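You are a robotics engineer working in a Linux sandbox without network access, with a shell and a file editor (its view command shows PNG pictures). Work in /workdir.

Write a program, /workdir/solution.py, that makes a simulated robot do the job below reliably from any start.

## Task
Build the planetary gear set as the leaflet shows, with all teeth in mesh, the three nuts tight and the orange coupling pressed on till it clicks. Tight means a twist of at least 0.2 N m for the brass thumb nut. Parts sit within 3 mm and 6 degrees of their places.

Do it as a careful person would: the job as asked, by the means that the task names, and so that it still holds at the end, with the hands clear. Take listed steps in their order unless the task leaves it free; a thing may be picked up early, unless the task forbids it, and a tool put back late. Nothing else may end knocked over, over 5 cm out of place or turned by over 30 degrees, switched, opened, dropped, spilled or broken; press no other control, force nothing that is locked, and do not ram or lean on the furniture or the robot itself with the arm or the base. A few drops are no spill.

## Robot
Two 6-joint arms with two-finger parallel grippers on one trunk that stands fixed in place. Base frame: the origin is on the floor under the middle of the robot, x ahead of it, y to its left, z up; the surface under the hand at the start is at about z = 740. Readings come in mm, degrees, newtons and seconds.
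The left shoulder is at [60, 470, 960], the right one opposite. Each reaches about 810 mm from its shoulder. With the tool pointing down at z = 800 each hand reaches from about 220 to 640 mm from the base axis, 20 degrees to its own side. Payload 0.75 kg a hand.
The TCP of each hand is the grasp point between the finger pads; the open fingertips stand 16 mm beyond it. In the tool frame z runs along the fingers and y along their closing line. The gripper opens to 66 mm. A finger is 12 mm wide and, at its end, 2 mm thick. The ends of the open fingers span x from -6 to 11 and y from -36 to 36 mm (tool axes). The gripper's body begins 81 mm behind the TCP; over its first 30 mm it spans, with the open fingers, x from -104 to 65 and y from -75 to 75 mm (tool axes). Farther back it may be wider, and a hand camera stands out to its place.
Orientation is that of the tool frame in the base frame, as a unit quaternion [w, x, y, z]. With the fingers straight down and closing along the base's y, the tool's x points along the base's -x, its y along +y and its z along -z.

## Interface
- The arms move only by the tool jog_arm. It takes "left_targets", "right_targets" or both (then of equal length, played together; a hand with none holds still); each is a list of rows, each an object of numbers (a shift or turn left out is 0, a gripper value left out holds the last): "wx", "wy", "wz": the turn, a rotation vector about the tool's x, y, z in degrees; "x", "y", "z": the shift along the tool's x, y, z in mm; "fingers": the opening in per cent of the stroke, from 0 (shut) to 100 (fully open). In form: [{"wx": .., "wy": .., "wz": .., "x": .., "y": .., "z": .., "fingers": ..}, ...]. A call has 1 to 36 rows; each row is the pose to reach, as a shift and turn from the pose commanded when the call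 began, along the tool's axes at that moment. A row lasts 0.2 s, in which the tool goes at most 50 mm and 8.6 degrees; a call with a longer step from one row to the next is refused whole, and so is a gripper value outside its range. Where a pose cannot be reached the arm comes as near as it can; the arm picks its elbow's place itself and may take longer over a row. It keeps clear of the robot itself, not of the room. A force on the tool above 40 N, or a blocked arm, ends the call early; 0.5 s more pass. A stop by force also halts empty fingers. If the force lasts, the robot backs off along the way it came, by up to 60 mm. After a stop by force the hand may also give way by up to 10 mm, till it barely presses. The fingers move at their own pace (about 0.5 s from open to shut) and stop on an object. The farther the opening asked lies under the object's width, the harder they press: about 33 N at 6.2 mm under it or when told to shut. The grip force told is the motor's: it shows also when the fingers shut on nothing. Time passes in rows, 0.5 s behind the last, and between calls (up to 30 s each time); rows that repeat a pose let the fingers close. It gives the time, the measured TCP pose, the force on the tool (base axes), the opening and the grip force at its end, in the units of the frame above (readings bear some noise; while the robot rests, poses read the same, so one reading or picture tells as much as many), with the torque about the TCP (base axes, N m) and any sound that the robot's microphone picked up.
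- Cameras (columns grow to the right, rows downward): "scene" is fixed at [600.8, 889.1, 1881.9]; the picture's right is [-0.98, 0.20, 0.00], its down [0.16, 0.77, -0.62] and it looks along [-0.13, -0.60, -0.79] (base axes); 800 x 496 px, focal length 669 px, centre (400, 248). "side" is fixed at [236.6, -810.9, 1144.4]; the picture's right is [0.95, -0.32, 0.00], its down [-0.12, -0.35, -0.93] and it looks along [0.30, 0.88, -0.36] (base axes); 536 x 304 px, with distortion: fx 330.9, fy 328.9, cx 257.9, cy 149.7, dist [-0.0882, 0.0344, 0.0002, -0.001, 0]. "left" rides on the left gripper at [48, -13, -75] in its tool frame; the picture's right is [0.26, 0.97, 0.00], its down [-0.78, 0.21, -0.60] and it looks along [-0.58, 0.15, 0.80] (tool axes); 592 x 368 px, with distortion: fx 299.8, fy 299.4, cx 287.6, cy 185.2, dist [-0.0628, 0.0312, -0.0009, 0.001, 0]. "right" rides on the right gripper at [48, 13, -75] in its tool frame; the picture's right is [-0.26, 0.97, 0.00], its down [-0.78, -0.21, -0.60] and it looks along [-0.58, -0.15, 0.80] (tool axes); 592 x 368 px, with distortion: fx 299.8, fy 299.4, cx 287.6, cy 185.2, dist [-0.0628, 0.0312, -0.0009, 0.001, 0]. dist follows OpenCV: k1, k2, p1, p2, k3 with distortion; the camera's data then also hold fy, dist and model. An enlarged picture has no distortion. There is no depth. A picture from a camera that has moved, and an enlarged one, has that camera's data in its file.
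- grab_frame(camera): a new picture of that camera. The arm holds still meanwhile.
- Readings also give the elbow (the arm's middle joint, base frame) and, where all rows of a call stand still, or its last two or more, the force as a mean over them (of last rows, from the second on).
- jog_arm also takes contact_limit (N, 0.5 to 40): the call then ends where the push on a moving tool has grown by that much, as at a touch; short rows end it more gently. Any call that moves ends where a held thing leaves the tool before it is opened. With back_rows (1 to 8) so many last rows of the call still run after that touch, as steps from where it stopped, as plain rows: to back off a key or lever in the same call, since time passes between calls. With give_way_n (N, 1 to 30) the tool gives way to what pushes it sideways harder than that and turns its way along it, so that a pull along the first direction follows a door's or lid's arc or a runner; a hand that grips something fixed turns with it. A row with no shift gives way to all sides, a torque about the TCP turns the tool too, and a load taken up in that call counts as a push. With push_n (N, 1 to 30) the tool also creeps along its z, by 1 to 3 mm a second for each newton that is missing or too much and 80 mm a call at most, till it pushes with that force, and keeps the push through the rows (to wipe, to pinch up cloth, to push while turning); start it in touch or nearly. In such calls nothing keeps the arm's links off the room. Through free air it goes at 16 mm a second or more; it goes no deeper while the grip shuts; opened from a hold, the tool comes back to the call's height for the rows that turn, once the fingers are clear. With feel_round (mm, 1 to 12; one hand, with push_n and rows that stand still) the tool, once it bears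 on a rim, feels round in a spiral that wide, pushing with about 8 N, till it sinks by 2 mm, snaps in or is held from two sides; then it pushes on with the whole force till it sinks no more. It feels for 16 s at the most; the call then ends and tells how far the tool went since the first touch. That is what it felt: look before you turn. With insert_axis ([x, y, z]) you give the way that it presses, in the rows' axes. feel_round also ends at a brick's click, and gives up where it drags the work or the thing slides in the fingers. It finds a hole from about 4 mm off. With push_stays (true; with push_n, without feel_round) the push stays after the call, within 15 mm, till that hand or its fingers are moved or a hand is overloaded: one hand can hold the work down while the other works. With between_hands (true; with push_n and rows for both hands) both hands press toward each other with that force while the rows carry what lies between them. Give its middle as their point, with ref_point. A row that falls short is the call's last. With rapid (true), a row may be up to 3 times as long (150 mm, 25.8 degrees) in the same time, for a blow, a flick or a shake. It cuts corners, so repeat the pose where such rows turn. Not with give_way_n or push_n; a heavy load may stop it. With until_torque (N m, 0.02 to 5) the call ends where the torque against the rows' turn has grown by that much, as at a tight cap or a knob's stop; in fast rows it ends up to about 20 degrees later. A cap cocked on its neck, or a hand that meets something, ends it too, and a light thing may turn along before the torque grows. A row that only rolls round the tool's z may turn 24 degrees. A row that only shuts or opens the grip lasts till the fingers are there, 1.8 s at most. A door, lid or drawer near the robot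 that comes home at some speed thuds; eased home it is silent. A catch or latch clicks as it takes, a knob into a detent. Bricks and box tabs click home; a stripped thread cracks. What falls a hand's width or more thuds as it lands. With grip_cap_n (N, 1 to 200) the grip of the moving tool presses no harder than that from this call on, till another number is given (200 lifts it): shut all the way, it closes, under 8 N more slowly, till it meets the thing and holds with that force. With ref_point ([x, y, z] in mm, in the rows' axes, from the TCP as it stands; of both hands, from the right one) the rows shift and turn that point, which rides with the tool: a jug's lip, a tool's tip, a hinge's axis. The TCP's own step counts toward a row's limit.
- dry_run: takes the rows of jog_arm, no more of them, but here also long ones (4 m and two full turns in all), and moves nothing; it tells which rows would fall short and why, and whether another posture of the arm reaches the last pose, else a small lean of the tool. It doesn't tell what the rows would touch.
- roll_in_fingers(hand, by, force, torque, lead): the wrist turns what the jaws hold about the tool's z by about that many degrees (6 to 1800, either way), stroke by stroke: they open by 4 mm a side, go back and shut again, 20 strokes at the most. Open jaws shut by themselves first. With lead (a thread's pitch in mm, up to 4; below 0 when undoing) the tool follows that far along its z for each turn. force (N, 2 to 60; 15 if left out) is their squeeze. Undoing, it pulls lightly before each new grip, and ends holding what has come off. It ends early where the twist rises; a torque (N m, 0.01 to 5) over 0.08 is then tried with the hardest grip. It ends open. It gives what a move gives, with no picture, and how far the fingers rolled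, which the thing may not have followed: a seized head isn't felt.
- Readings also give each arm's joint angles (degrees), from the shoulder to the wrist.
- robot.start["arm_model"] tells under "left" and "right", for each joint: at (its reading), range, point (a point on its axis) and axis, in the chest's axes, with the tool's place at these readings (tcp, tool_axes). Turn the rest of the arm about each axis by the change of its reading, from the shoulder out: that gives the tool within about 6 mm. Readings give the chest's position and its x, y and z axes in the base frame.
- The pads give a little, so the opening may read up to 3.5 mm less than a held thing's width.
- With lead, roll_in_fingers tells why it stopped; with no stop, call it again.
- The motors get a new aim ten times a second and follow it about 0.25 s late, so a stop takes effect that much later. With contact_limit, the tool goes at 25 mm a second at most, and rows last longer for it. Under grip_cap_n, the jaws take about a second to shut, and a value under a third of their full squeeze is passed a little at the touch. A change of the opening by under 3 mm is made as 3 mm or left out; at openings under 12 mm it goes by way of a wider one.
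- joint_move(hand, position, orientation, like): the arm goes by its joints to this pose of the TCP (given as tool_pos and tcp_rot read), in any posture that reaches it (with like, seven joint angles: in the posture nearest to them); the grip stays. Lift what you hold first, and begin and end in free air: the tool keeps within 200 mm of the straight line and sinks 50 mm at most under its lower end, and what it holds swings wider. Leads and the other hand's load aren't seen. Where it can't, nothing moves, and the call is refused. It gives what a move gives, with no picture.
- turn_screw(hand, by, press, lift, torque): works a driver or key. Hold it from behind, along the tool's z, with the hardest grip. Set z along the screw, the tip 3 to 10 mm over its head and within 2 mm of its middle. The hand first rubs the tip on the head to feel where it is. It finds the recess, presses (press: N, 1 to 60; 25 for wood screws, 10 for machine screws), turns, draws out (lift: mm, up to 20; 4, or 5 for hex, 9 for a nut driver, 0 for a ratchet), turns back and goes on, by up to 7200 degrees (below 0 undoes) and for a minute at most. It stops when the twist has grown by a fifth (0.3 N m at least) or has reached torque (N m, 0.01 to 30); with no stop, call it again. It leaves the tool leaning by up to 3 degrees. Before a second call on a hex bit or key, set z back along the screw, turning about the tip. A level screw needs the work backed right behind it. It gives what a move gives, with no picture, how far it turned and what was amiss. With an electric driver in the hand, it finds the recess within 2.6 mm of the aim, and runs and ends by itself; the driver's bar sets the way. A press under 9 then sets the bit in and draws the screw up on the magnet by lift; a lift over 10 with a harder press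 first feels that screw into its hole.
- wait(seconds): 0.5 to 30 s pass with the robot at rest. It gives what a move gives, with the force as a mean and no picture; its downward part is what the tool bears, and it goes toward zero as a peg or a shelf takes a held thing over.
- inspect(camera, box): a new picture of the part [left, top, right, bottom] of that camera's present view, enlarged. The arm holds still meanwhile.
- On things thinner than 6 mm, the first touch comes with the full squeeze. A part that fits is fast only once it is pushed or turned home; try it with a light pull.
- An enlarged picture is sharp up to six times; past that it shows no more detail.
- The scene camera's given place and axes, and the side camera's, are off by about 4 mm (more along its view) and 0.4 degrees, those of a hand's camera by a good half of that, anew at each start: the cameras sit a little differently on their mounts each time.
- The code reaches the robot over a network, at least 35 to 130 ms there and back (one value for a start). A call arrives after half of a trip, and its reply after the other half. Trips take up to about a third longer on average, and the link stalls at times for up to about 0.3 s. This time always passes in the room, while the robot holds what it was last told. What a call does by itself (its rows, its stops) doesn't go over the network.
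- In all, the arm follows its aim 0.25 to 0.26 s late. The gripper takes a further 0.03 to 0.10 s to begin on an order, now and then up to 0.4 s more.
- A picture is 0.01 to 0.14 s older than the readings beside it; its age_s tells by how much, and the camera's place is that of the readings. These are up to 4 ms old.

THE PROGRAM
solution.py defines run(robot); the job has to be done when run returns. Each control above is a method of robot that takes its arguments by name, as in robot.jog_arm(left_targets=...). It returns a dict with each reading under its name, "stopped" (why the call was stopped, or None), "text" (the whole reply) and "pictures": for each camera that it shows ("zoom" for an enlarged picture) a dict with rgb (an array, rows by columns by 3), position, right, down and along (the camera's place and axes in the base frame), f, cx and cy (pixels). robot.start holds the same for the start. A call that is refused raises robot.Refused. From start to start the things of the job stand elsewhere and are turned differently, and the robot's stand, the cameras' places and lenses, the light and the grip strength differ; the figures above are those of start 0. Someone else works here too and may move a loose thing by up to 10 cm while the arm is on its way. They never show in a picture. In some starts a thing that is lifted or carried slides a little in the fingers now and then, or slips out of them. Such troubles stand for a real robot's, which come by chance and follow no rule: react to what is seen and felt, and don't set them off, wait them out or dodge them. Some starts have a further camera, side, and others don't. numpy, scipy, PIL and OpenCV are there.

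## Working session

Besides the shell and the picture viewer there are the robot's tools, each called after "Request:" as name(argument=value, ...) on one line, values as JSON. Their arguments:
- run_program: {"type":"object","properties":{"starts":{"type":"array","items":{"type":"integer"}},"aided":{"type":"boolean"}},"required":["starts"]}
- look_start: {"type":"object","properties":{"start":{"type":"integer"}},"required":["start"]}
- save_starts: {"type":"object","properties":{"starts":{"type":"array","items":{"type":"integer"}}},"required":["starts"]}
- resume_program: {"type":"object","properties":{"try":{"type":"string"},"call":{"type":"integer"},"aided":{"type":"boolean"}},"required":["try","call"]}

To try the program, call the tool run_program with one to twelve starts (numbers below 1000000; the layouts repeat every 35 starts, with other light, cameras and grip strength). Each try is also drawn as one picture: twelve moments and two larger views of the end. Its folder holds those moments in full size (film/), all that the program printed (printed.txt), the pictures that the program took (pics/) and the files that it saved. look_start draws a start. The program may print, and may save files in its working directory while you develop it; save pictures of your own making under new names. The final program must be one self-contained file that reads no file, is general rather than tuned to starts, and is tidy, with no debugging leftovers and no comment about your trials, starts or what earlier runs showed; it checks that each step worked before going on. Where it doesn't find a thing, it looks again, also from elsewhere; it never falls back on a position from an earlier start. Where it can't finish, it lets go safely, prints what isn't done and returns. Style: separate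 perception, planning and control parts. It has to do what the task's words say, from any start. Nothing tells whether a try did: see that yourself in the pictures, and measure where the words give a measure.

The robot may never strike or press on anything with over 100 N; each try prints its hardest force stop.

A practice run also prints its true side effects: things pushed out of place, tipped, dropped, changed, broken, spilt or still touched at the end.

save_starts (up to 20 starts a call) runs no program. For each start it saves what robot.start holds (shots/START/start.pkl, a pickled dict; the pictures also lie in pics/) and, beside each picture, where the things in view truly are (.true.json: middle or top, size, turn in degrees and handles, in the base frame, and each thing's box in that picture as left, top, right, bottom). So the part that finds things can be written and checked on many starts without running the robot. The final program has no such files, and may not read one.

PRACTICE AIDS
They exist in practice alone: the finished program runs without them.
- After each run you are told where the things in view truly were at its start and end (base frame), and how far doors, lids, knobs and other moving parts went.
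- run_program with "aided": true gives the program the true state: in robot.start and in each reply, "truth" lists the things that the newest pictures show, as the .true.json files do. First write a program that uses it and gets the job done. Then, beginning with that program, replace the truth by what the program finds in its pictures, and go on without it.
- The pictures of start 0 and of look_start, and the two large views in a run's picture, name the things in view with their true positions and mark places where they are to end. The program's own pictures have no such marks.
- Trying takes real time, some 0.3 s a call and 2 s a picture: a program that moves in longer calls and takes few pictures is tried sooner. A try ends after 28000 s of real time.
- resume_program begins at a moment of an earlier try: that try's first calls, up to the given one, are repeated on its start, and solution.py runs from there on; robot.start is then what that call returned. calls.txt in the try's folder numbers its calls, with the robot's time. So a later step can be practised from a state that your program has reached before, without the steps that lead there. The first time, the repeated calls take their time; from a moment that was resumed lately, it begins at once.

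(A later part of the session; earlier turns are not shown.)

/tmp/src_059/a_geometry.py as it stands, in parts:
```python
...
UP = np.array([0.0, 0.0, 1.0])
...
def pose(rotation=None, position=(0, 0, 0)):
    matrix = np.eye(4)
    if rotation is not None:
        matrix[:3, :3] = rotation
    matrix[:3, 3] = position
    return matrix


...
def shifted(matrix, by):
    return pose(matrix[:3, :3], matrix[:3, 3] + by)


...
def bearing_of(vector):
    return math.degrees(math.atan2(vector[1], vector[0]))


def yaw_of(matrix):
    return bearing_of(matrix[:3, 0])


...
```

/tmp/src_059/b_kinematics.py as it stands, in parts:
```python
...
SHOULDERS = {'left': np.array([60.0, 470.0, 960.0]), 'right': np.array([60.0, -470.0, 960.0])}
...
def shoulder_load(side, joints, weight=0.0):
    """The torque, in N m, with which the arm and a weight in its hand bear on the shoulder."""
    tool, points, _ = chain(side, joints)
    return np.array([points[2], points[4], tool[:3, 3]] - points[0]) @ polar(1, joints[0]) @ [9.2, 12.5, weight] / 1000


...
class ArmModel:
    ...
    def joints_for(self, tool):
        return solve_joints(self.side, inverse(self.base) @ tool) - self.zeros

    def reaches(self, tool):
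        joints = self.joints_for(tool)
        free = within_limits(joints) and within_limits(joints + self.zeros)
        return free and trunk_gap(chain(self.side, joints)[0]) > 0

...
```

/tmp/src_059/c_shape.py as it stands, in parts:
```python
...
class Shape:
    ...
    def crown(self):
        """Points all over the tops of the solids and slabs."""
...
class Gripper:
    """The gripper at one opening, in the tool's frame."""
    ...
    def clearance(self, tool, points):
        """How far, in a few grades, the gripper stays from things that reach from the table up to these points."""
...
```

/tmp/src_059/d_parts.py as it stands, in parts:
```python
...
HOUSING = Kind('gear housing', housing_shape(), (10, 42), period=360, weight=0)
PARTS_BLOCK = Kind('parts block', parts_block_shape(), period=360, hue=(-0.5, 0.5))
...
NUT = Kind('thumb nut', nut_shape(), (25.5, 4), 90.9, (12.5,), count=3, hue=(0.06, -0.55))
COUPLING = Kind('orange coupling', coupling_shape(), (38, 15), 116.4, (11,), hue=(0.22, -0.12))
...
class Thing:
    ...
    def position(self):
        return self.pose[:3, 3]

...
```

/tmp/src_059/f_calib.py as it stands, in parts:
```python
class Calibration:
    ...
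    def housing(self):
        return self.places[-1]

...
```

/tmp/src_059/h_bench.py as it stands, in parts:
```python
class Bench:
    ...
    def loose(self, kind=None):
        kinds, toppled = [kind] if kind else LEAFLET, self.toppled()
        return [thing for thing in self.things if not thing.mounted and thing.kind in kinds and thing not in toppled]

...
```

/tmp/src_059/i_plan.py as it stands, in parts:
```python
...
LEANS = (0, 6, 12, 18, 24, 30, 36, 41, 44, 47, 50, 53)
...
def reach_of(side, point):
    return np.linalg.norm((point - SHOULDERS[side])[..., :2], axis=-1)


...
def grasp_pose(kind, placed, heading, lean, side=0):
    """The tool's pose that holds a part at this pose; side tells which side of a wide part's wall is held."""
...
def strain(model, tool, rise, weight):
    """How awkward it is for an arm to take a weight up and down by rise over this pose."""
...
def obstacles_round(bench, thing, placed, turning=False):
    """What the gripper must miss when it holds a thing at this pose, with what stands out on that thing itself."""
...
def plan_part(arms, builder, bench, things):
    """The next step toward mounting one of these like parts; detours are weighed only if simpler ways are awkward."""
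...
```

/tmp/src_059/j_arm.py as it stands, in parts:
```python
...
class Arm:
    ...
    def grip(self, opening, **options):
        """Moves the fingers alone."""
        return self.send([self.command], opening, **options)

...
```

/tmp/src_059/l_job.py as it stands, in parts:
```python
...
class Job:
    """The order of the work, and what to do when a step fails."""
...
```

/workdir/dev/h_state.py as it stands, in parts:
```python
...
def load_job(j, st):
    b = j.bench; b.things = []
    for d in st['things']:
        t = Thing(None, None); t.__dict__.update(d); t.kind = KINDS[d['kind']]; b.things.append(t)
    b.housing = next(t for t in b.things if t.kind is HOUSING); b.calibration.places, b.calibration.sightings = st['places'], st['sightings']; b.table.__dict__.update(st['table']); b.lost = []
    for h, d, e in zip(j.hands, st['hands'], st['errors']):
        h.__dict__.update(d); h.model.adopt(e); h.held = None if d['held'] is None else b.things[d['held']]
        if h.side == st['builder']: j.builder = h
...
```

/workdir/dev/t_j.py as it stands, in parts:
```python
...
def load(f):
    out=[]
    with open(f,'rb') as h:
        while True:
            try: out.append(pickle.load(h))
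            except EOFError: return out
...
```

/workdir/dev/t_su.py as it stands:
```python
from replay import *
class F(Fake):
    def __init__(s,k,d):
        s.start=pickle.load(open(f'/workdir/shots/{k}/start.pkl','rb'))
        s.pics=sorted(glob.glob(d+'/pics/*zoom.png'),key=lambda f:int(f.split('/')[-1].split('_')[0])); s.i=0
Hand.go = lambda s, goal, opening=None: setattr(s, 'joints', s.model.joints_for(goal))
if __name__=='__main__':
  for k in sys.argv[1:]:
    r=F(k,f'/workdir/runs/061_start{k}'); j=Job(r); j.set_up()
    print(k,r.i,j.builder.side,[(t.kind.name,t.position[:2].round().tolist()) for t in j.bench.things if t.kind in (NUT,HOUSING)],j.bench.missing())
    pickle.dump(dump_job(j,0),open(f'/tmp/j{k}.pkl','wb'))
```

```bash
cd /workdir/dev; export OMP_NUM_THREADS=1; cat > t_why.py <<'EOF'
from t_su import *
for k,hp in ((172,(447,-148)),(196,(423,112))):
    r=F(k,f'/workdir/runs/061_start{k}'); j=Job(r); load_job(j,pickle.load(open(f'/tmp/j{k}.pkl','rb'))); b=j.bench
    nut=max(b.loose(NUT),key=lambda t:abs(t.position[0]-430))
    b.things=[t for t in b.things if t.kind in (HOUSING,PARTS_BLOCK,COUPLING) or t is nut]
    b.housing.pose[:2,3]=hp
    cl=b.table.clutter; d=np.linalg.norm(cl[:,:2]-nut.position[:2],axis=1)
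    print(k,nut.position.round(),'clutter',len(cl),'nearest',cl[np.argsort(d)[:3]].round().tolist() if len(cl) else None, 'near',np.unique(cl[d<120].round(-1),axis=0)[::12].tolist())
    obs=obstacles_round(b,nut,nut.pose)
    for h in j.hands:
        print(h.side,round(reach_of(h.side,nut.position)))
        for lean in LEANS:
            ahead=bearing_of(nut.position-SHOULDERS[h.side]); row=[]
            for a in range(-105,106,15):
                tool=grasp_pose(NUT,nut.pose,ahead+a,lean); s=strain(h.model,tool,20,NUT.weight)
                row.append('  - ' if s==math.inf else '%4.1f'%Gripper(NUT.grip[0]+12).clearance(tool,obs))
            if any(x!='  - ' for x in row): print('  ',lean,' '.join(row))
    j.builder=[h for h in j.hands if h.side==('right' if k==172 else 'left')][0]
    p=plan_part(j.hands,j.builder,b,[nut]); print('plan',p and (p.cost,p.action,p.arm.side,p.grasp,p.goal[:3,3].round()))
EOF
python t_why.py; grep -n "def conclude" -A40 ../src/g_find.py; grep -n "def next_step" -A22 ../src/*.py | cut -d- -f3-; cat ../src/h_bench.py | sed -n 1,330p
```

```text
172 [690. 105. 740.] clutter 978 nearest [[740.0, 110.0, 769.0], [740.0, 100.0, 769.0], [740.0, 120.0, 769.0]] near [[740.0, 0.0, 770.0], [740.0, 120.0, 770.0], [750.0, 40.0, 790.0], [750.0, 160.0, 790.0], [760.0, 80.0, 800.0], [760.0, 200.0, 800.0], [770.0, 130.0, 820.0], [780.0, 80.0, 840.0], [790.0, 50.0, 850.0], [790.0, 170.0, 860.0]]
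left 728
   47   -    -    -    -    -    -    -   0.0   -    -    -    -    -    -    - 
   50   -    -    -    -    -    -   0.0  0.0  0.0   -    -    -    -    -    - 
   53   -    -    -    -    -    -   0.0   -   0.0   -    -    -    -    -    - 
right 853
plan None
196 [ 180. -191.  740.] clutter 1514 nearest [[600.0, -370.0, 880.0], [610.0, -350.0, 882.0], [600.0, -380.0, 880.0]] near []
left 671
right 304
plan None
156:    def conclude(self, known):
157-        """Works out the room that each cell has on the table, and takes what stands behind it for tall."""
158-        top = self.votes > 0
159-        for thing in known:
160-            top |= np.linalg.norm(self.CELLS[..., :2] - thing.position[:2], axis=2) < min(thing.kind.radius, 70) + 12
161-            top[self.index(thing.crown)] = True
162-        labels = cv2.connectedComponents(opened(closed(top, 2), 3).astype(np.uint8))[1]
163-        top = closed(labels == labels[self.index(known[0].position)], 5)
164-        self.room = depth_in(np.pad(top[1:-1, 1:-1], 1)) * self.CELL
165-        self.room *= gaps_to(np.vstack([thing.bounds for thing in known]), self.CELLS) < 170
166-        depth = depth_in(~top) * self.CELL
167-        behind = (np.cumsum(top, axis=0) > 30) & (depth > 0) & (depth < 130) & (self.seen | (self.CELLS[..., 0] > 620))
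168-        _, labels, stats, _ = cv2.connectedComponentsWithStats(behind.astype(np.uint8))
169-        leaflet = np.abs(stats[labels, cv2.CC_STAT_WIDTH] * self.CELL - 450) < 110      # it leans back on its stand
170-        points = self.CELLS + UP * np.minimum(np.where(leaflet, 20 + 1.8 * depth, 135 + depth), 270)[..., None]
171-        self.clutter = points[::2, ::2][behind[::2, ::2]]
172-
173-    def keep_off(self, point):
174-        self.room = np.minimum(self.room, np.linalg.norm(self.CELLS[..., :2] - point[:2], axis=2))
175-
176-    def index(self, points):
177-        cells = np.round((points[..., :2] - self.CELLS[0, 0, :2]) / self.CELL).astype(int)
178-        return tuple(np.clip(cells, 0, np.array(self.SIZE) - 1).T)
179-
180-    def room_at(self, points):
181-        return self.room[self.index(points)]
../src/i_plan.py:432:def next_step(planner, arms, builder, bench, *arguments):
    """The first step of the planner's best plan whose way can be cleared; None if there is none."""
    bench.stuck = []
    while plan := planner(arms, builder, bench, *arguments):
        if step := first_step(arms, builder, bench, plan):
            return step
        bench.stuck += plan.blockers
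    return None


def within_reach(model, tool, weight=0.0):
    """The pose itself, or one nearer to the shoulder, farther from the trunk or tipped down, as the arm needs."""
    inward = unit((SHOULDERS[model.side] - tool[:3, 3]) * [1, 1, 0])
    for _ in range(60):
        joints = model.joints_for(tool)
        if joints[2] > 22 and shoulder_load(model.side, joints, weight) < MOST_LOAD + 0.2:
            break
        tool = shifted(tool, 3 * inward)
    return model.bent(shifted(tool, [max(0.0, -trunk_gap(chain(model.side, joints)[0])), 0, 0]), 11)


def hover_pose(model, tool, rise, obstacles):
    """A pose at least rise over the tool's, at which the fingers can open all the way."""


class Bench:
    """What is known about the things on the table, and how pictures keep it up to date."""

    TURNING = (CARRIER, PIN, BUSH, PLANET, CARRIER_TOP)

    def __init__(self, models):
        self.calibration = Calibration(models)
        self.housing, self.things, self.table = None, [], TableMap()
        self.lost = []                              # the parts that went missing, each where it was last known
        self.fallen = set()                         # the kinds of which a part went missing, and so may have toppled
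        self.stuck = []                             # the parts for which no way off their place is known

    def place_housing(self, roughly):
        """Takes note of a new place of the housing."""
        self.calibration.housing_moved(roughly)
        if not self.housing:
            self.housing = Thing(HOUSING, self.calibration.housing)
            self.housing.mounted = True
            self.things.append(self.housing)
        self.move_group(self.assembly(), self.housing, self.calibration.housing)

    def learn(self, picture, fit):
        """Takes a measurement of the housing into the calibration."""
        self.calibration.add(picture.model, picture.joints, inverse(picture.camera) @ fit.pose, fit.information)
        self.move_group(self.mounted(), self.housing, self.calibration.housing)

    def drift_of(self, fit):
        """How far a fit of the housing puts its wall from where it was taken to be."""
        x, y, *_, yaw = pose_twist(inverse(self.calibration.housing) @ fit.pose)
        return math.hypot(x, y) + abs(yaw)

    def lose(self, thing):
        self.things.remove(thing)
        self.lost.append(thing)
        self.fallen.add(thing.kind)

    def set_mounted(self, thing):
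        thing.mounted = True
        if len(self.mounted(thing.kind)) == thing.kind.count:
            self.things = [other for other in self.things if other.mounted or other.kind is not thing.kind]

    def in_housing(self, thing):
        return thing.position[2] > TABLE + 20 and np.linalg.norm((thing.position - self.housing.position)[:2]) < 80

    def add(self, new, beside=()):
        """Takes in a thing that was found. It replaces what was thought to stand there, but not what is beside it."""
        def gives_way(thing):
            if PARTS_BLOCK in (thing.kind, new.kind):
                return thing.kind is new.kind
            twin = thing.kind is new.kind and np.linalg.norm(thing.position - new.position) < 24
            return not thing.mounted and thing not in beside and (twin or min(map(thing.gap_to, new.crown[::3])) < 2.5)

        replaced = list(filter(gives_way, self.things))
        if new.kind in self.missing() or all(thing.kind is new.kind for thing in replaced):
            self.things = [thing for thing in self.things if thing not in replaced] + [new]

    def imagine(self, things):
        """This bench with other things on it, for planning."""
        bench = copy.copy(self)
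        bench.things = things
        return bench

    def loose(self, kind=None):
        kinds, toppled = [kind] if kind else LEAFLET, self.toppled()
        return [thing for thing in self.things if not thing.mounted and thing.kind in kinds and thing not in toppled]

    def toppled(self):
        return [thing for thing in self.things if thing.toppled and not self.in_housing(thing)]

    def missing(self):
        return [kind for kind in LEAFLET + [PARTS_BLOCK]
                if sum(thing.kind is kind for thing in self.things) < kind.count]

    def movable(self):
        return [thing for thing in self.loose() if thing not in self.stuck]

    def holes(self):
        """The floor and the radius of each hole in the parts block."""
        return [(apply(thing.pose, floor), radius) for thing in self.things if thing.kind is PARTS_BLOCK
                for floor, radius in BLOCK_HOLES.items()]

    def floor_under(self, point):
        return max([TABLE] + [floor[2] for floor, radius in self.holes()
                              if np.linalg.norm((point - floor)[:2]) < radius + 2])

    def mounted(self, *kinds):
        return [thing for thing in self.things if thing.mounted and (not kinds or thing.kind in kinds)]

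    def assembly(self):
        """The housing with all that lies in it, mounted or not."""
        return [thing for thing in self.things if thing.mounted or self.in_housing(thing)]

    def obstacles(self, *but):
        return np.vstack([thing.crown for thing in self.things if thing not in but] + [np.zeros((0, 3))])

    def hiders(self, *but, near=None):
        return [(thing.kind.shape, thing.pose) for thing in self.things if thing not in but
                and (near is None or np.linalg.norm(thing.position[:2] - near[:2]) < 80 + thing.kind.radius)]

    def meshing_yaw(self, kind):
        """The turn at which a gear's teeth mesh as the carrier stands; the ring has a tooth in line with each stud."""
        housing = yaw_of(self.housing.pose)
        return housing + (4 if kind is SUN else -2) * (yaw_of(self.mounted(CARRIER)[0].pose) - housing)

    def slots(self, kind):
        """The free places in the housing for this kind of part."""
        if kind is PIN:
            carrier = self.mounted(CARRIER)[0]
            spots = [(apply(carrier.pose, [*hole, 22]), carrier) for hole in PIN_HOLES]
        elif kind in (BUSH, PLANET):
            spots = [(apply(pin.pose, [0, 0, pin.kind.height]), pin)
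                     for pin in self.mounted(PIN if kind is BUSH else BUSH)]
        elif kind is NUT:
            spots = [(apply(self.housing.pose, [*stud, 101]), self.housing) for stud in STUDS]
        else:
            base = {SUN: CARRIER, CARRIER_TOP: CARRIER, SMALL_BEARING: SUN, COUPLING: SUN}.get(kind, HOUSING)
            spots = [(apply(thing.pose, [0, 0, thing.kind.height]), thing) for thing in self.mounted(base)]
        yaw = self.meshing_yaw(kind) if kind.teeth else yaw_of(spots[0][1].pose) + (60 if kind is CARRIER else 0)
        return [upright([x, y, self.housing.position[2] + kind.seat], yaw) for (x, y, _), _ in spots
                if all(math.hypot(x - other.position[0], y - other.position[1]) > 12 for other in self.mounted(kind))]

    def slot_near(self, kind, goal):
        """The free place that is nearest to a goal, turned as nearly like the goal as the part allows."""
        slot = min(self.slots(kind), key=lambda slot: np.linalg.norm((slot - goal)[:3, 3]))
        yaw = yaw_of(goal) + (wrap(yaw_of(slot) - yaw_of(goal), kind.pitch) if kind.pitch else 0)
        return pose(aligning(UP, self.housing.pose[:3, 2]) @ about_z(yaw), slot[:3, 3])

    def move_group(self, group, lead, placed):
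        change = twist_pose(pose_twist(placed @ inverse(lead.pose)))
        for thing in group:
            thing.pose = change @ thing.pose

    def shape_of(self, group, lead):
        """The shape of several things together, in the frame of one of them."""
        shape = Shape()
        for thing in group:
            relative = inverse(lead.pose) @ thing.pose
            shape.include(thing.kind.shape, upright(relative[:3, 3], yaw_of(relative)))
        return shape

    def assembly_shape(self):
        return self.shape_of(self.assembly(), self.housing) if self.housing else HOUSING.shape

    def fit_group(self, picture, group, lead, start, spread):
        hiders = self.hiders(*group, near=lead.position)
        return picture.refine(self.shape_of(group, lead), start, looseness(spread), hiders,
                              reaches=(2.5, 1.5, 0.8, 0.5, 0.3))

    def see_assembly(self, picture, learn=False):
        """Sets the housing, with all that is in it, to where this picture shows it; then finds the carrier's turn."""
        fixed = [thing for thing in self.mounted() if thing.kind not in self.TURNING]
        self.move_group(self.mounted(), self.housing, self.calibration.housing)
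        fit = self.fit_group(picture, fixed, self.housing, self.housing.pose, (1, 1, 0.7, 0.15, 0.15, 0.4))
        if learn and fit.score > 0.5 and fit.count > 120:
            if self.drift_of(fit) > 0.9:
                self.place_housing(fit.pose)
            self.learn(picture, fit)
        if fit.score > 0.3:
            self.move_group(self.mounted(), self.housing, fit.pose)
        if self.mounted(CARRIER) and not self.mounted(COVER):
            self.see_carrier(picture)
        return fit

    def see_carrier(self, picture):
        """Fits the carrier with what rides on it. It turns at a touch, so other turns are tried if need be."""
        def fit_at(angle):
            centred = self.housing.pose @ upright([0, 0, CARRIER.seat], yaw + angle)
            return self.fit_group(picture, group, carrier, centred, (0.2, 0.2, 0.3, 0.3, 0.3, 3))

        group, carrier = self.mounted(*self.TURNING), self.mounted(CARRIER)[0]
        yaw = yaw_of(inverse(self.housing.pose) @ carrier.pose)
        fit = fit_at(0)
        if fit.score < 0.55:
            other = max(map(fit_at, range(-27, 28, 6)), key=merit_of)
            if other.count > 60 and other.score > max(0.5, fit.score + 0.12):
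                fit = other
        if fit.score > 0.3:
            self.move_group(group, carrier, fit.pose)
        return fit

    def see_tipping(self, picture):
        """The carrier's fit if it has been tipped so that its bearing rides on the rim of the seat; else None."""
        def settle(start):
            loose = looseness((4, 4, 4, 5, 5, 5))
            return picture.refine(shape, start, loose, hiders, reaches=(3, 2.5, 1.8, 1.2, 0.8, 0.5, 0.3, 0.3))

        group, carrier, level = self.mounted(*self.TURNING), self.mounted(CARRIER)[0], self.see_carrier(picture)
        if level.score > 0.55:
            return None
        shape, hiders = self.shape_of(group, carrier), self.hiders(*group, near=carrier.position)
        guesses = [carrier.pose @ pose(turn(polar(tilt, angle)) @ about_z(yaw), UP * tilt / 3)
                   for tilt in (5, 10, 15, 20) for angle in range(0, 360, 20) for yaw in (-8, -4, 0, 4, 8)]
        fit = max(map(settle, picture.slide(shape, guesses, 8, hiders, keep=8)), key=merit_of, default=level)
        return fit if fit.score > max(0.55, level.score + 0.1) and tilt_of(fit.pose) > 3.5 else None

    def see_mounted(self, picture, thing, expected):
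        """Fits a part near its place in the housing; it may still stand too high, or ride on one side."""
        kind, hiders = thing.kind, self.hiders(thing, near=expected[:3, 3])
        starts = [thing.pose] + [shifted(expected, UP * height) for height in np.arange(0, kind.catches[0] + 5, 2.0)]
        if kind is CARRIER_TOP:
            starts += [expected @ pose(turn(polar(8.5, angle + 30)), 3.7 * UP) for angle in range(0, 360, 60)]
        fits = [picture.refine(kind.shape, start, looseness((0.7, 0.7, 2, 2, 2, 5)), hiders) for start in starts]
        return picture.turn_to_teeth(kind, max(fits, key=merit_of), hiders)

    def fit_standing(self, picture, kind, guess, reach, turns, but=None):
        """Fits a thing that stands within reach of the guess: on the table, or askew on something else."""
        hiders, grain = self.hiders(but, near=guess[:3, 3]), 2.0 if kind.period else 1.0
        guesses = [guess @ pose(about_z(angle)) for angle in turns]
        fits = []
        for start in picture.slide(kind.shape, guesses, reach, hiders, keep=4, grain=grain):
            flat = upright([*start[:2, 3], self.floor_under(start[:3, 3])], yaw_of(start))
            loose = looseness((5, 5, 0.5, 0.15, 0.15, 5))
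            fits.append(picture.refine(kind.shape, start, loose, hiders, flat, (2, 1.2, 0.8, 0.5, 0.3, 0.3)))
            on_block = any(thing.kind is PARTS_BLOCK and thing.gap_to(start[:3, 3]) < kind.radius
                           for thing in self.things)
            if kind in LEAFLET and (on_block or kind in FLAT and guess[2, 3] > TABLE + 2):
                loose = looseness((5, 5, 3, 6, 6, 5) if kind.radius > 25 else (5, 5, 3, 0.5, 0.5, 5))
                fit = picture.refine(kind.shape, start, loose, hiders, flat, (4, 3, 2, 1.5, 1.2, 0.8, 0.5, 0.3, 0.3))
                fits.append(fit._replace(score=fit.score - 0.03))
        return max(fits, key=merit_of, default=no_fit(guess))

    def fit_toppled(self, picture, kind, rests, spot, reach, turns, but=None):
        """Fits a part that lies on the table in one of these ways, within reach of a spot."""
        if kind in (PIN, SUN):
            return picture.match_steel(kind, rests[0], spot, reach, turns,
                                       [thing for thing in self.things if thing is not but])
        hiders, fits = self.hiders(but, near=spot), [no_fit(upright(spot))]
        for rest in rests:
            guesses = [kind.resting(about_z(angle) @ rest, spot) for angle in turns]
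            for start in picture.slide(kind.whole_shape, guesses, reach, hiders, keep=4, grain=1.5):
                loose = looseness((5, 5, 0.5, 1, 1, 8), start, upright(start[:3, 3]))
                fits.append(picture.refine(kind.whole_shape, start, loose, hiders,
                                           reaches=(2.5, 1.8, 1.2, 0.8, 0.5, 0.3, 0.3)))
        return max(fits, key=merit_of)

    def see_loose(self, picture, thing):
        """Fits a part near the place where it was last seen."""
        if self.in_housing(thing):
            self.see_assembly(picture)
            return self.see_mounted(picture, thing, self.slot_near(thing.kind, thing.pose))
        if thing.toppled:
            rests, middle = [thing.pose[:3, :3]], thing.bounds.mean(0)
            return self.fit_toppled(picture, thing.kind, rests, middle, 14, (-12, -6, 0, 6, 12), thing)
        turns = (-6, -3, 0, 3, 6) if thing.kind.period else (0,)
        return self.fit_standing(picture, thing.kind, thing.pose, 14, turns, thing)

    def see_held(self, picture, thing, hold):
        """Fits the part in the fingers; hold is its pose in the tool's frame as last known."""
        pinch = picture.tool @ pose(position=Gripper.PINCH)
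        hiders = self.hiders(thing, near=(picture.tool @ hold)[:3, 3])
        slips = [(0, 0, 0), (0, 0, 6), (0, 0, -6), (-3, 0, 0), (3, 0, 0), (0, 0, 12), (0, 0, -12),
                 *itertools.product((-3, 3), (0,), (8, -8))]
        if thing.kind is RING:
            slips += itertools.product((0,), (6, -6, 12, -12), (0, 8, -8))
        fits = []
        for slide, droop, tip in slips:
            expected = pinch @ twist_pose([0, 0, slide, droop, tip, 0]) @ inverse(pinch) @ picture.tool @ hold
            fits.append(picture.refine(thing.shape, expected, looseness((1.5, 1, 1.5, 1.5, 2.5, 2), expected, pinch),
                                       hiders, reaches=(2.5, 1.8, 1.2, 0.8, 0.5, 0.3, 0.3)))
            if fits[-1].score > 0.65:
                break
        return picture.turn_to_teeth(thing.kind, max(fits, key=merit_of), hiders)
```

```bash
cd /workdir/dev; export OMP_NUM_THREADS=1; grep -n "def reaches" -B2 -A12 ../src/b_kinematics.py; grep -n "def trunk_gap" -A14 ../src/b_kinematics.py; grep -n "def leaning" -A6 ../src/*.py; grep -n "^class Gripper" -A52 ../src/*.py | cut -d- -f3-
python - <<'EOF'
import json
for k in (196,161,172):
    for t in json.load(open(f'/workdir/shots/{k}/pics/000_scene.true.json')) if isinstance(json.load(open(f'/workdir/shots/{k}/pics/000_scene.true.json')),list) else json.load(open(f'/workdir/shots/{k}/pics/000_scene.true.json'))['things']:
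        if any(w in t['name'] for w in ('nut','block','leaflet')): print(k,t['name'],t.get('middle'),t.get('size'),t.get('turn'))
EOF
cat > t_why2.py <<'EOF'
from t_su import *
k=172
r=F(k,f'/workdir/runs/061_start{k}'); j=Job(r); load_job(j,pickle.load(open(f'/tmp/j{k}.pkl','rb'))); b=j.bench
nut=max(b.loose(NUT),key=lambda t:abs(t.position[0]-430)); blk=[t for t in b.things if t.kind is PARTS_BLOCK][0]
print(blk.position,yaw_of(blk.pose),blk.crown.min(0),blk.crown.max(0))
ahead=bearing_of(nut.position-SHOULDERS['left']); h=j.hands[0] if j.hands[0].side=='left' else j.hands[1]
for lean in (41,44,47,50,53):
  for a in (-30,-22,-15,-8,0,8,15,22,30):
    tool=grasp_pose(NUT,nut.pose,ahead+a,lean); g=Gripper(NUT.grip[0]+12); jt=h.model.joints_for(tool); jt2=h.model.joints_for(shifted(tool,UP*20))
    print(lean,a,h.model.reaches(tool),h.model.reaches(shifted(tool,UP*20)),round(strain(h.model,tool,20,NUT.weight),1),round(shoulder_load('left',jt,NUT.weight),2),jt.round(),'block',g.clearance(tool,blk.crown),'clutter',g.clearance(tool,b.table.clutter),'none',g.clearance(tool,b.housing.crown+[0,-500,0]))
EOF
python t_why2.py
```

```text
94-        return solve_joints(self.side, inverse(self.base) @ tool) - self.zeros
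95-
96:    def reaches(self, tool):
97-        joints = self.joints_for(tool)
98-        free = within_limits(joints) and within_limits(joints + self.zeros)
99-        return free and trunk_gap(chain(self.side, joints)[0]) > 0
100-
101-    def bent(self, tool, least):
102-        """The pose itself, or one tipped down till the wrist is bent this far: a straight wrist would flip over."""
103-        for _ in range(60):
104-            joints = self.joints_for(tool)
105-            if joints[4] + min(0.0, self.zeros[4]) > least and abs(joints[3]) < 135:
106-                break
107-            tool = pose(turn(polar(1, joints[0] + 90)) @ tool[:3, :3], tool[:3, 3])
108-        return tool
52:def trunk_gap(tool):
53-    """How far the gripper stays in front of the space that the robot keeps free round its own body."""
54-    points = apply(tool, Gripper.UNDERSIDE[:10])
55-    return float(np.min(points[:, 0] - np.interp(points[:, 2], (820, 980), (188, 110))))
56-
57-
58-def leaning(heading, lean=0.0):
59-    """The tool with its camera's side away from heading and its fingers leaning toward heading."""
60-    return about_z(heading) @ about_y(-lean) @ DOWN
61-
62-
63-def twists_at(frame, points, axes):
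64-    """Twists, in this frame, of turning by one degree about each of the axes."""
65-    shifts = np.radians(np.cross(axes, frame[:3, 3] - points))
66-    return np.hstack([shifts @ frame[:3, :3], axes @ frame[:3, :3]]).T
../src/b_kinematics.py:58:def leaning(heading, lean=0.0):
../src/b_kinematics.py-59-    """The tool with its camera's side away from heading and its fingers leaning toward heading."""
../src/b_kinematics.py-60-    return about_z(heading) @ about_y(-lean) @ DOWN
../src/b_kinematics.py-61-
../src/b_kinematics.py-62-
../src/b_kinematics.py-63-def twists_at(frame, points, axes):
../src/b_kinematics.py-64-    """Twists, in this frame, of turning by one degree about each of the axes."""
../src/c_shape.py:129:class Gripper:
    """The gripper at one opening, in the tool's frame."""

    FINGER = Block((TIP, -2, 8, 0, 2), (-39, -22, 20, 7, 25), (-54, -27, 29, 7, 27), (-81, -22, 24, 7, 27))
    BODY = (Block((-76, -26, 28, -77, 77), (-105, -33, 35, -77, 77)),                 # the fingers' rail
            Block((-81, -108, 35, -28, 28), (-200, -108, 35, -28, 28)),               # the motor and its bracket
            Block((-64, 35, 68, -28, 28), (-90, 35, 68, -28, 28)))                    # the camera
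    PINCH = np.array([3.0, 0.0, TIP - 3])            # the middle of the fingertips' hold
    UNDERSIDE = np.array([(3, y, TIP) for y in (-25, 25)] + [(x, y, -76) for x in (-26, 28) for y in (-77, 0, 77)]
                         + [(x, y, z) for x, z in ((68, -64), (-108, -81), (-65, -81)) for y in (-28, 28)], float)

    def __init__(self, opening):
        self.opening = opening

    def fingers_meet(self, points, rays, margin):
        out = np.array([0, self.opening / 2, 0])
        return (self.FINGER.meets(points - out, rays, margin)
                | self.FINGER.meets(points * [1, -1, 1] - out, rays * [1, -1, 1], margin))

    def hides(self, points, eye):
        return self.fingers_meet(points, eye - points, 0.8)

    def clearance(self, tool, points):
        """How far, in a few grades, the gripper stays from things that reach from the table up to these points."""
        points, down = apply(inverse(tool), points), -300 * tool[2, :3]
        headroom = apply(tool, self.UNDERSIDE[2:])[:, 2].min() - TABLE
        for margin in (7.0, 4.0, 2.0, 0.7):
            met = [block.meets(points, down, 1.5 * margin + 3) for block in self.BODY]
            points = points[np.any(met, axis=0) | self.fingers_meet(points, down, margin)]
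            if not len(points) and headroom > 1.5 * margin + 3:
                return margin
        return 0.0
[601.91 264.63 740.42] 90.34992061618924 [575.25 156.97 756.37] [628.56 372.28 756.47]
41 -30 False False inf 10.93 [-24.  83.  11. -29.  55.  44.] block 4.0 clutter 7.0 none 7.0
41 -22 False False inf 10.94 [-25.  82.  14. -24.  49.  34.] block 4.0 clutter 7.0 none 7.0
41 -15 False False inf 10.86 [-27.  75.  28. -20.  40.  27.] block 4.0 clutter 7.0 none 7.0
41 -8 False False inf 10.8 [-28.  73.  32. -12.  35.  14.] block 4.0 clutter 7.0 none 7.0
41 0 False False inf 10.77 [-30.  72.  34.  -1.  33.  -2.] block 4.0 clutter 7.0 none 7.0
41 8 False False inf 10.8 [-32.  73.  32.  10.  35. -19.] block 4.0 clutter 7.0 none 7.0
41 15 False False inf 10.86 [-34.  75.  28.  18.  40. -31.] block 4.0 clutter 7.0 none 7.0
41 22 False False inf 10.94 [-35.  83.  12.  22.  50. -38.] block 4.0 clutter 7.0 none 7.0
41 30 False False inf 10.93 [-37.  83.  11.  28.  55. -49.] block 7.0 clutter 7.0 none 7.0
44 -30 False False inf 10.92 [-23.  84.  11. -33.  52.  47.] block 2.0 clutter 7.0 none 7.0
44 -22 False False inf 10.84 [-25.  75.  28. -31.  40.  42.] block 2.0 clutter 7.0 none 7.0
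44 -15 False False inf 10.74 [-27.  72.  36. -25.  33.  32.] block 2.0 clutter 7.0 none 7.0
44 -8 False True inf 10.68 [-28.  70.  39. -16.  28.  18.] block 2.0 clutter 7.0 none 7.0
44 0 False True inf 10.65 [-30.  69.  40.  -1.  26.  -3.] block 2.0 clutter 7.0 none 7.0
44 8 False True inf 10.68 [-32.  70.  39.  14.  28. -23.] block 2.0 clutter 7.0 none 7.0
44 15 False False inf 10.75 [-34.  72.  35.  24.  33. -37.] block 2.0 clutter 7.0 none 7.0
44 22 False False inf 10.85 [-36.  75.  28.  29.  40. -47.] block 4.0 clutter 7.0 none 7.0
44 30 False False inf 10.92 [-37.  84.  11.  31.  53. -52.] block 7.0 clutter 7.0 none 7.0
47 -30 False False inf 10.9 [-23.  80.  20. -39.  46.  53.] block 0.0 clutter 7.0 none 7.0
47 -22 False False inf 10.75 [-25.  73.  35. -38.  35.  49.] block 0.0 clutter 7.0 none 7.0
47 -15 False True inf 10.64 [-26.  70.  41. -32.  27.  39.] block 0.0 clutter 7.0 none 7.0
47 -8 True True 1.0 10.57 [-28.  68.  44. -21.  22.  23.] block 0.0 clutter 7.0 none 7.0
47 0 True True 1.1 10.54 [-30.  68.  45.  -1.  20.  -3.] block 0.0 clutter 7.0 none 7.0
47 8 True True 1.0 10.57 [-32.  68.  44.  19.  23. -28.] block 0.0 clutter 7.0 none 7.0
47 15 False True inf 10.64 [-34.  70.  41.  30.  28. -44.] block 0.0 clutter 7.0 none 7.0
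47 22 False False inf 10.75 [-36.  73.  35.  36.  35. -54.] block 2.0 clutter 7.0 none 7.0
47 30 False False inf 10.9 [-38.  80.  19.  37.  47. -58.] block 7.0 clutter 7.0 none 7.0
50 -30 False False inf 10.83 [-23.  77.  28. -46.  41.  62.] block 0.0 clutter 7.0 none 7.0
50 -22 False True inf 10.65 [-24.  71.  40. -46.  31.  57.] block 0.0 clutter 7.0 none 7.0
50 -15 True True 1.2 10.54 [-26.  69.  45. -41.  23.  48.] block 0.0 clutter 7.0 none 7.0
50 -8 True True 1.5 10.46 [-28.  67.  48. -29.  17.  31.] block 0.0 clutter 7.0 none 7.0
50 0 True True 1.6 10.43 [-30.  67.  49.  -1.  14.  -3.] block 0.0 clutter 7.0 none 7.0
50 8 True True 1.6 10.47 [-33.  67.  48.  27.  17. -36.] block 0.0 clutter 7.0 none 7.0
50 15 True True 1.3 10.54 [-34.  69.  45.  40.  23. -53.] block 0.0 clutter 7.0 none 7.0
50 22 False True inf 10.66 [-36.  71.  40.  44.  31. -62.] block 2.0 clutter 7.0 none 7.0
50 30 False False inf 10.83 [-38.  77.  28.  44.  42. -66.] block 7.0 clutter 7.0 none 7.0
53 -30 False False inf 10.75 [-22.  75.  33. -54.  38.  69.] block 0.0 clutter 4.0 none 4.0
53 -22 False True inf 10.57 [-24.  70.  44. -56.  28.  67.] block 0.0 clutter 4.0 none 4.0
53 -15 True True 1.8 10.45 [-26.  68.  49. -53.  20.  60.] block 0.0 clutter 4.0 none 4.0
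53 -8 True True 2.1 10.37 [-28.  66.  52. -42.  13.  45.] block 0.0 clutter 4.0 none 4.0
53 0 False True inf 10.34 [-30.  66.  53.  -0.   9.  -3.] block 0.0 clutter 4.0 none 4.0
53 8 True True 2.2 10.37 [-33.  66.  52.  41.  13. -50.] block 0.0 clutter 4.0 none 4.0
53 15 True True 1.9 10.45 [-35.  68.  49.  52.  20. -65.] block 0.0 clutter 4.0 none 4.0
53 22 False True inf 10.57 [-37.  70.  43.  54.  28. -72.] block 2.0 clutter 4.0 none 4.0
53 30 False False inf 10.76 [-39.  75.  33.  52.  39. -74.] block 4.0 clutter 4.0 none 4.0
```

```bash
cd /workdir; sed -n 1,400p src/k_hand.py | sed -n 100,330p; sed -n 148,166p src/l_job.py; sed -n 240,300p src/l_job.py
```

```text
        for least in (1.6, 2.5, 3.0):
            if not stopped and least < np.linalg.norm((self.tool - tool)[:3, 3]) < 8:
                stopped = self.follow([tool] * 2)
        if not stopped and np.linalg.norm((self.tool - tool)[:3, 3]) < 4:
            self.hold, self.idle_sag = inverse(self.tool) @ thing.pose, self.extra_sag
            self.grip(0)
            if -4.2 < self.width - kind.grip[0] < (9 if thing.toppled else 2.8):
                if not grasp.side:
                    self.hold[1, 3] -= apply(self.hold, [0, 0, kind.grip[1]])[1]
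                return
            self.grip(opening)
        self.rise(45)
        raise Mishap(f'the fingers missed the {kind.name}')

    def measure_loose(self, picture, thing):
        """Makes sure that a part still stands where it did."""
        fit = self.bench.see_loose(picture, thing)
        if fit.score < (0.4 if thing.toppled else 0.5):
            self.bench.lose(thing)
            raise Mishap(f'the {thing.kind.name} is not where it was')
        thing.pose = fit.pose

    def find_again(self, thing, grasp):
        self.measure_loose(self.hover(thing, grasp), thing)

    def take(self, thing, grasp):
        self.find_again(thing, grasp)
        self.close_on(thing, grasp)
        self.held = thing
        self.stopped(self.glide(within_reach(self.model, shifted(self.tool, UP * 35), thing.kind.weight), 8))
        self.see_held()

    def see_held(self):
        """Measures how the part sits in the fingers."""
        self.held.pose = self.tool @ self.hold
        picture = self.look(self.held.bounds, 0.15)
        fit = self.bench.see_held(picture, self.held, self.hold)
        if fit.score > 0.35:
            self.hold = inverse(picture.tool) @ fit.pose
        self.held.pose = picture.tool @ self.hold

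    def over(self, goal, height):
        """The tool's pose that holds the part at this height over its goal."""
        return shifted(goal, UP * height) @ inverse(self.hold)

    def offset(self, goal):
        """The twist from the goal to the part in the fingers."""
        return pose_twist(inverse(goal) @ self.tool @ self.hold)

    def height(self, goal):
        """How far the highest side of the part in the fingers stands over its goal."""
        offset = self.offset(goal)
        return offset[2] + self.held.kind.radius * math.radians(max(0.0, np.linalg.norm(offset[3:5]) - 1.5))

    def sink(self, goal, height, step=2.0):
        return self.stopped(self.follow(between(self.tool, self.over(goal, height), step, 1.0), free=False))

    def let_go(self, spare):
        """Opens the fingers a little and draws them off the part that they held."""
        thing = self.empty()
        self.ease()
        self.grip(thing.kind.grip[0] + spare)
        self.rise(min(thing.kind.height, 71) - thing.kind.grip[1] + 25, 5.0)
        self.anchor()

    def set_down(self, goal):
        def gap():
            return (self.tool @ self.hold - goal)[2, 3]

        thing, toppled = self.held, self.held.toppled
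        self.travel(self.over(goal, 25))
        self.see_held()
        self.sink(goal, 6, 5.0)
        self.sink(goal, -3)
        if gap() > 2.5:
            self.sink(goal, -6)
        if gap() > 4:
            self.bench.table.keep_off(goal[:3, 3])
            raise Mishap(f'the {thing.kind.name} does not come down on the table')
        self.let_go(10)
        settling = aligning(thing.pose[:3, 2], goal[:3, 2])
        thing.pose = pose(settling @ thing.pose[:3, :3], [*thing.position[:2], goal[2, 3]])
        if toppled:                                 # it settles by itself, and has to be looked for
            self.bench.lose(thing)

    def carry(self, move):
        self.take(move.thing, move.grasp)
        self.set_down(move.goal)

    def pull(self, thing, shift):
        """Draws the thing in the fingers over the table, leaning into its friction bit by bit."""
        start, way, lead = self.tool, unit(shift), np.zeros(6)
        for _ in range(int(np.linalg.norm(shift) / 6) + 12):
            done = (self.tool - start)[:3, 3] @ way
            left = np.linalg.norm(shift) - done
            if left < 4 or self.width < thing.kind.grip[0] - 5:
                break
            aim = self.model.joints_for(self.model.bent(shifted(start, way * (done + min(left, 14))), 6))
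            if self.send(between(self.command, chain(self.side, aim - self.droop(aim)[0] + lead)[0], 7, 2)):
                lead = np.zeros(6)
            else:
                lead = lead + 0.6 * (aim - self.joints)
        self.held = thing
        self.let_go(12)
        thing.pose = upright([*thing.position[:2], TABLE], yaw_of(thing.pose))

    def rake(self, move):
        """Draws the carrier top over the table with the shut fingers pressed into one of its holes."""
        thing, (_, heading, lean, hole) = move.thing, move.grasp
        self.hover(Thing(TOP_HOLE, thing.pose @ pose(position=[*hole, 0])), move.grasp._replace(side=0))
        self.measure_loose(self.look(thing.bounds, 0.15), thing)
        start, end = (grasp_pose(TOP_HOLE, placed, heading, lean)
                      for placed in (thing.pose @ pose(position=[*hole, 0]), move.goal))
        if not self.follow(between(self.tool, shifted(start, UP * 14), 8), opening=0):
            path = between(self.tool, start, 2) + [start] * 2 + between(start, end, 3)
            self.follow(path, forces=[-UP * np.clip(2.0 * (row - 5), 0, 5) for row in range(len(path))])
        self.rise(40, 5.0)
        self.bench.lose(thing)


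class Builder(Hand):
    """A hand that also puts parts into the housing."""

    def see_goal(self, goal):
        """The place for the held part, as a new picture shows it."""
        picture = self.look()
        self.held.pose = picture.tool @ self.hold
        self.bench.see_assembly(picture)
        return self.bench.slot_near(self.held.kind, goal)

    def line_up(self, goal, height):
        """Brings the part straight over its place, no lower than this height; gives that place."""
        sag = self.extra_sag
        for round_ in range(5):
            goal = self.see_goal(goal)
            offset = self.offset(goal)
            if not self.held.kind.pitch:
                goal, offset[5] = goal @ pose(about_z(offset[5])), 0.0
            leeway = 4.0 if round_ == 4 else 0.0
            if np.linalg.norm(offset[:2]) < 0.8 + 0.15 * round_ + leeway and np.abs(offset[3:]).max() < 0.7 + leeway:
                return goal
            if not leeway:
                aim = self.over(goal, np.clip(offset[2] - 1, height - 1.5, height + 2))
                self.stopped(self.follow(between(self.tool, aim, 1.5, 0.7)))
        self.extra_sag = sag
        raise Mishap(f'the {self.held.kind.name} cannot be lined up')

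    def work_in(self, goal, width, force):
        """Presses the part lightly on what it caught on, and circles and twists it till it finds its way."""
        height, twist = self.height(goal), min(5.0, math.degrees(width / self.held.kind.radius))
        path, forces = [], []
        for step in range(17):
            swell = min(1, step / 3, (16 - step) / 3)
            place = upright(polar(width * swell, 45 * step, height), twist * swell * math.sin(1.25 * step))
            path.append(goal @ place @ inverse(self.hold))
            forces.append(-UP * force * min(1, (step + 1) / 2))
        self.stopped(self.follow(path, forces=forces))

    def sinks_to(self, goal, low):
        """Lowers the part toward a height; tells whether it has come near enough.

        At the seat that leaves a little way to drop, since the fingertips may land on the seat's rim.
        """
        enough = max(low, 0) + 3.5
        self.sink(goal, min(low, self.offset(goal)[2]))
        if self.height(goal) > enough and self.force[2] < 6.5:        # only the joints' friction holds it back
            self.sink(goal, low - 3.5)
        if self.held.kind.period or self.height(goal) > enough - 0.5 or low > 0 and self.force[2] > 9:
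            self.see_held()
        return self.height(goal) < enough

    def aim_anew(self, goal, side, twist):
        """Lifts the sun gear off the planets' teeth, and holds it a little aside and turned; gives that aim."""
        gap = yaw_of(self.bench.mounted(CARRIER)[0].pose) + 60 + 120 * side
        aim = shifted(goal @ pose(about_z(twist)), polar(1.0, gap))
        self.sink(goal, SUN.catches[-1] + 3.5)
        self.stopped(self.follow(between(self.tool, self.over(aim, SUN.catches[-1] + 2.5), 0.7, 2.0)))
        return aim

    def get_down(self, goal, low):
        """Lowers the part to a height, past whatever it catches on; gives its goal, which a gear may have turned."""
        hold, aim, workings = self.hold, goal, [(1.5, 4), (3.0, 6), (1.5, 9), (3.0, 9)]
        twists = [4, -4, 8, -8, 0] if self.held.kind is SUN else []
        while not self.sinks_to(aim, low):
            if not workings or np.linalg.norm(pose_twist(inverse(hold) @ self.hold)[3:]) > 20:
                raise Mishap(f'the {self.held.kind.name} caught on its way in')
            if twists and self.height(goal) < SUN.catches[-1] + 2:
                aim = self.aim_anew(goal, len(twists), twists.pop(0))
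            else:
                self.work_in(aim, *workings.pop(0))
        return pose(aim[:3, :3], goal[:3, 3])

    def thread_on(self, goal):
        """Gets a bush over the pin's top. Pressed on, it would wedge there and tip the carrier; so it is aimed anew."""
        top = BUSH.catches[0]
        for _ in range(3):
            self.sink(goal, top - 7)
            if self.height(goal) < top - 4.8:
                break
            self.sink(goal, top + 4)
            self.see_held()
            goal = self.line_up(goal, top + 3)
        return goal

    def lower(self, goal):
        kind = self.held.kind
        if kind is BUSH and self.height(goal) > kind.catches[0] - 2:
            goal = self.thread_on(goal)
        for catch in [catch for catch in kind.catches if catch < self.height(goal) + 2]:
            if self.height(goal) > catch + 12:
                self.stopped(self.glide(self.over(goal, catch + 6), 4, free=False))
                while self.height(goal) > catch + 10:                   # it binds on what guides it
                    goal = self.get_down(goal, max(self.height(goal) - 9, catch + 5))
                goal = self.line_up(goal, catch + 5)
            goal = self.get_down(goal, max(catch - 7, -3))
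        low = math.inf
        while kind not in (NUT, COUPLING) and self.height(goal) > 1.8 and low > -3:
            low = max(self.height(goal) - 12, -3)
            goal = self.get_down(goal, low)
        if kind in (LARGE_BEARING, SMALL_BEARING) and self.height(goal) > 1.8:
            self.work_in(goal, 1.5 + 0.5 * min(len(self.held.failures), 3), 4)
        return goal

    def press_home(self, goal):
        """Pushes the coupling on till it clicks."""
        for force in (8, 14, 20, 26, 32):
            tool = self.over(goal, self.offset(goal)[2])
            self.stopped(self.follow([tool] * 4, forces=[-UP * force * share for share in (0.7, 0.85, 1, 1)]))
            if {'snap', 'click'} & set(self.sounds):
                return
        raise Mishap('the coupling does not click')
        self.builder.view(bench.housing.position + UP * 50, 240)
        fit = bench.see_assembly(self.builder.look(bench.housing.bounds))
        if fit.score < 0.45 or bench.drift_of(fit) > 1.2:
            self.find_housing_again(self.builder)

    def check_carrier(self):
        """Makes sure that the carrier stands level, and sets it so if it does not."""
        bench = self.bench
        for _ in range(3):
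            self.builder.view(bench.housing.position + UP * 50, 220)
            picture = self.builder.look(bench.housing.bounds)
            bench.see_assembly(picture)
            fit = bench.see_tipping(picture)
            if not (plan := fit and plan_reseating(self.builder, bench, fit.pose)):
                return
            self.perform(plan)

    def drag(self, plan):
        hand, thing, shift = plan.arm, plan.thing, plan.goal[:3, 3] - plan.thing.position

    def attempt(self, step, *arguments):
        """Clears up after what went wrong before, then tries a step; gives what the step tells."""
        try:
            self.put_down()
            while self.bench.lost:
                self.search(self.bench.lost[0].kind)
            return step(*arguments)
        except Mishap as mishap:
            print(f'Trying again: {mishap}.')
            return False

    def remaining(self):
        return [kind for kind in LEAFLET if len(self.bench.mounted(kind)) < kind.count]

    def build(self):
        if not self.builder and not any(self.attempt(self.set_up) for _ in range(3)):
            raise Unfinished('the table could not be looked over')
        if len(self.bench.mounted()) == 1 and not any(self.attempt(self.bring_housing) for _ in range(16)):
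            raise Unfinished('the housing does not come within reach')
        steps = collections.Counter()
        while self.remaining():
            kind = self.remaining()[0]
            steps[kind] += 1
            if steps[kind] > 14 + 4 * kind.count:
                raise Unfinished(f'the {kind.name} failed too often')
            self.attempt(self.advance, kind)

    def finish(self):
        """Lets go safely and takes the hands out of the way."""
        for step in [self.put_down] * 3 + [hand.park for hand in sorted(self.hands, key=lambda hand: hand.parked)]:
            try:
                step()
            except (Mishap, Unfinished, self.hands[0].robot.Refused) as trouble:
                print(f'While letting go, {trouble}.')


def run(robot):
    job = Job(robot)
    try:
        job.build()
    except Exception as trouble:                    # whatever stops the job, the hands must still let go
        print(f'Stopping: {trouble}.')
    job.finish()
    left = [kind.name for kind in job.remaining()]
    print('Not mounted: ' + ', '.join(left) + '.' if left else 'The gear set is built.')
```

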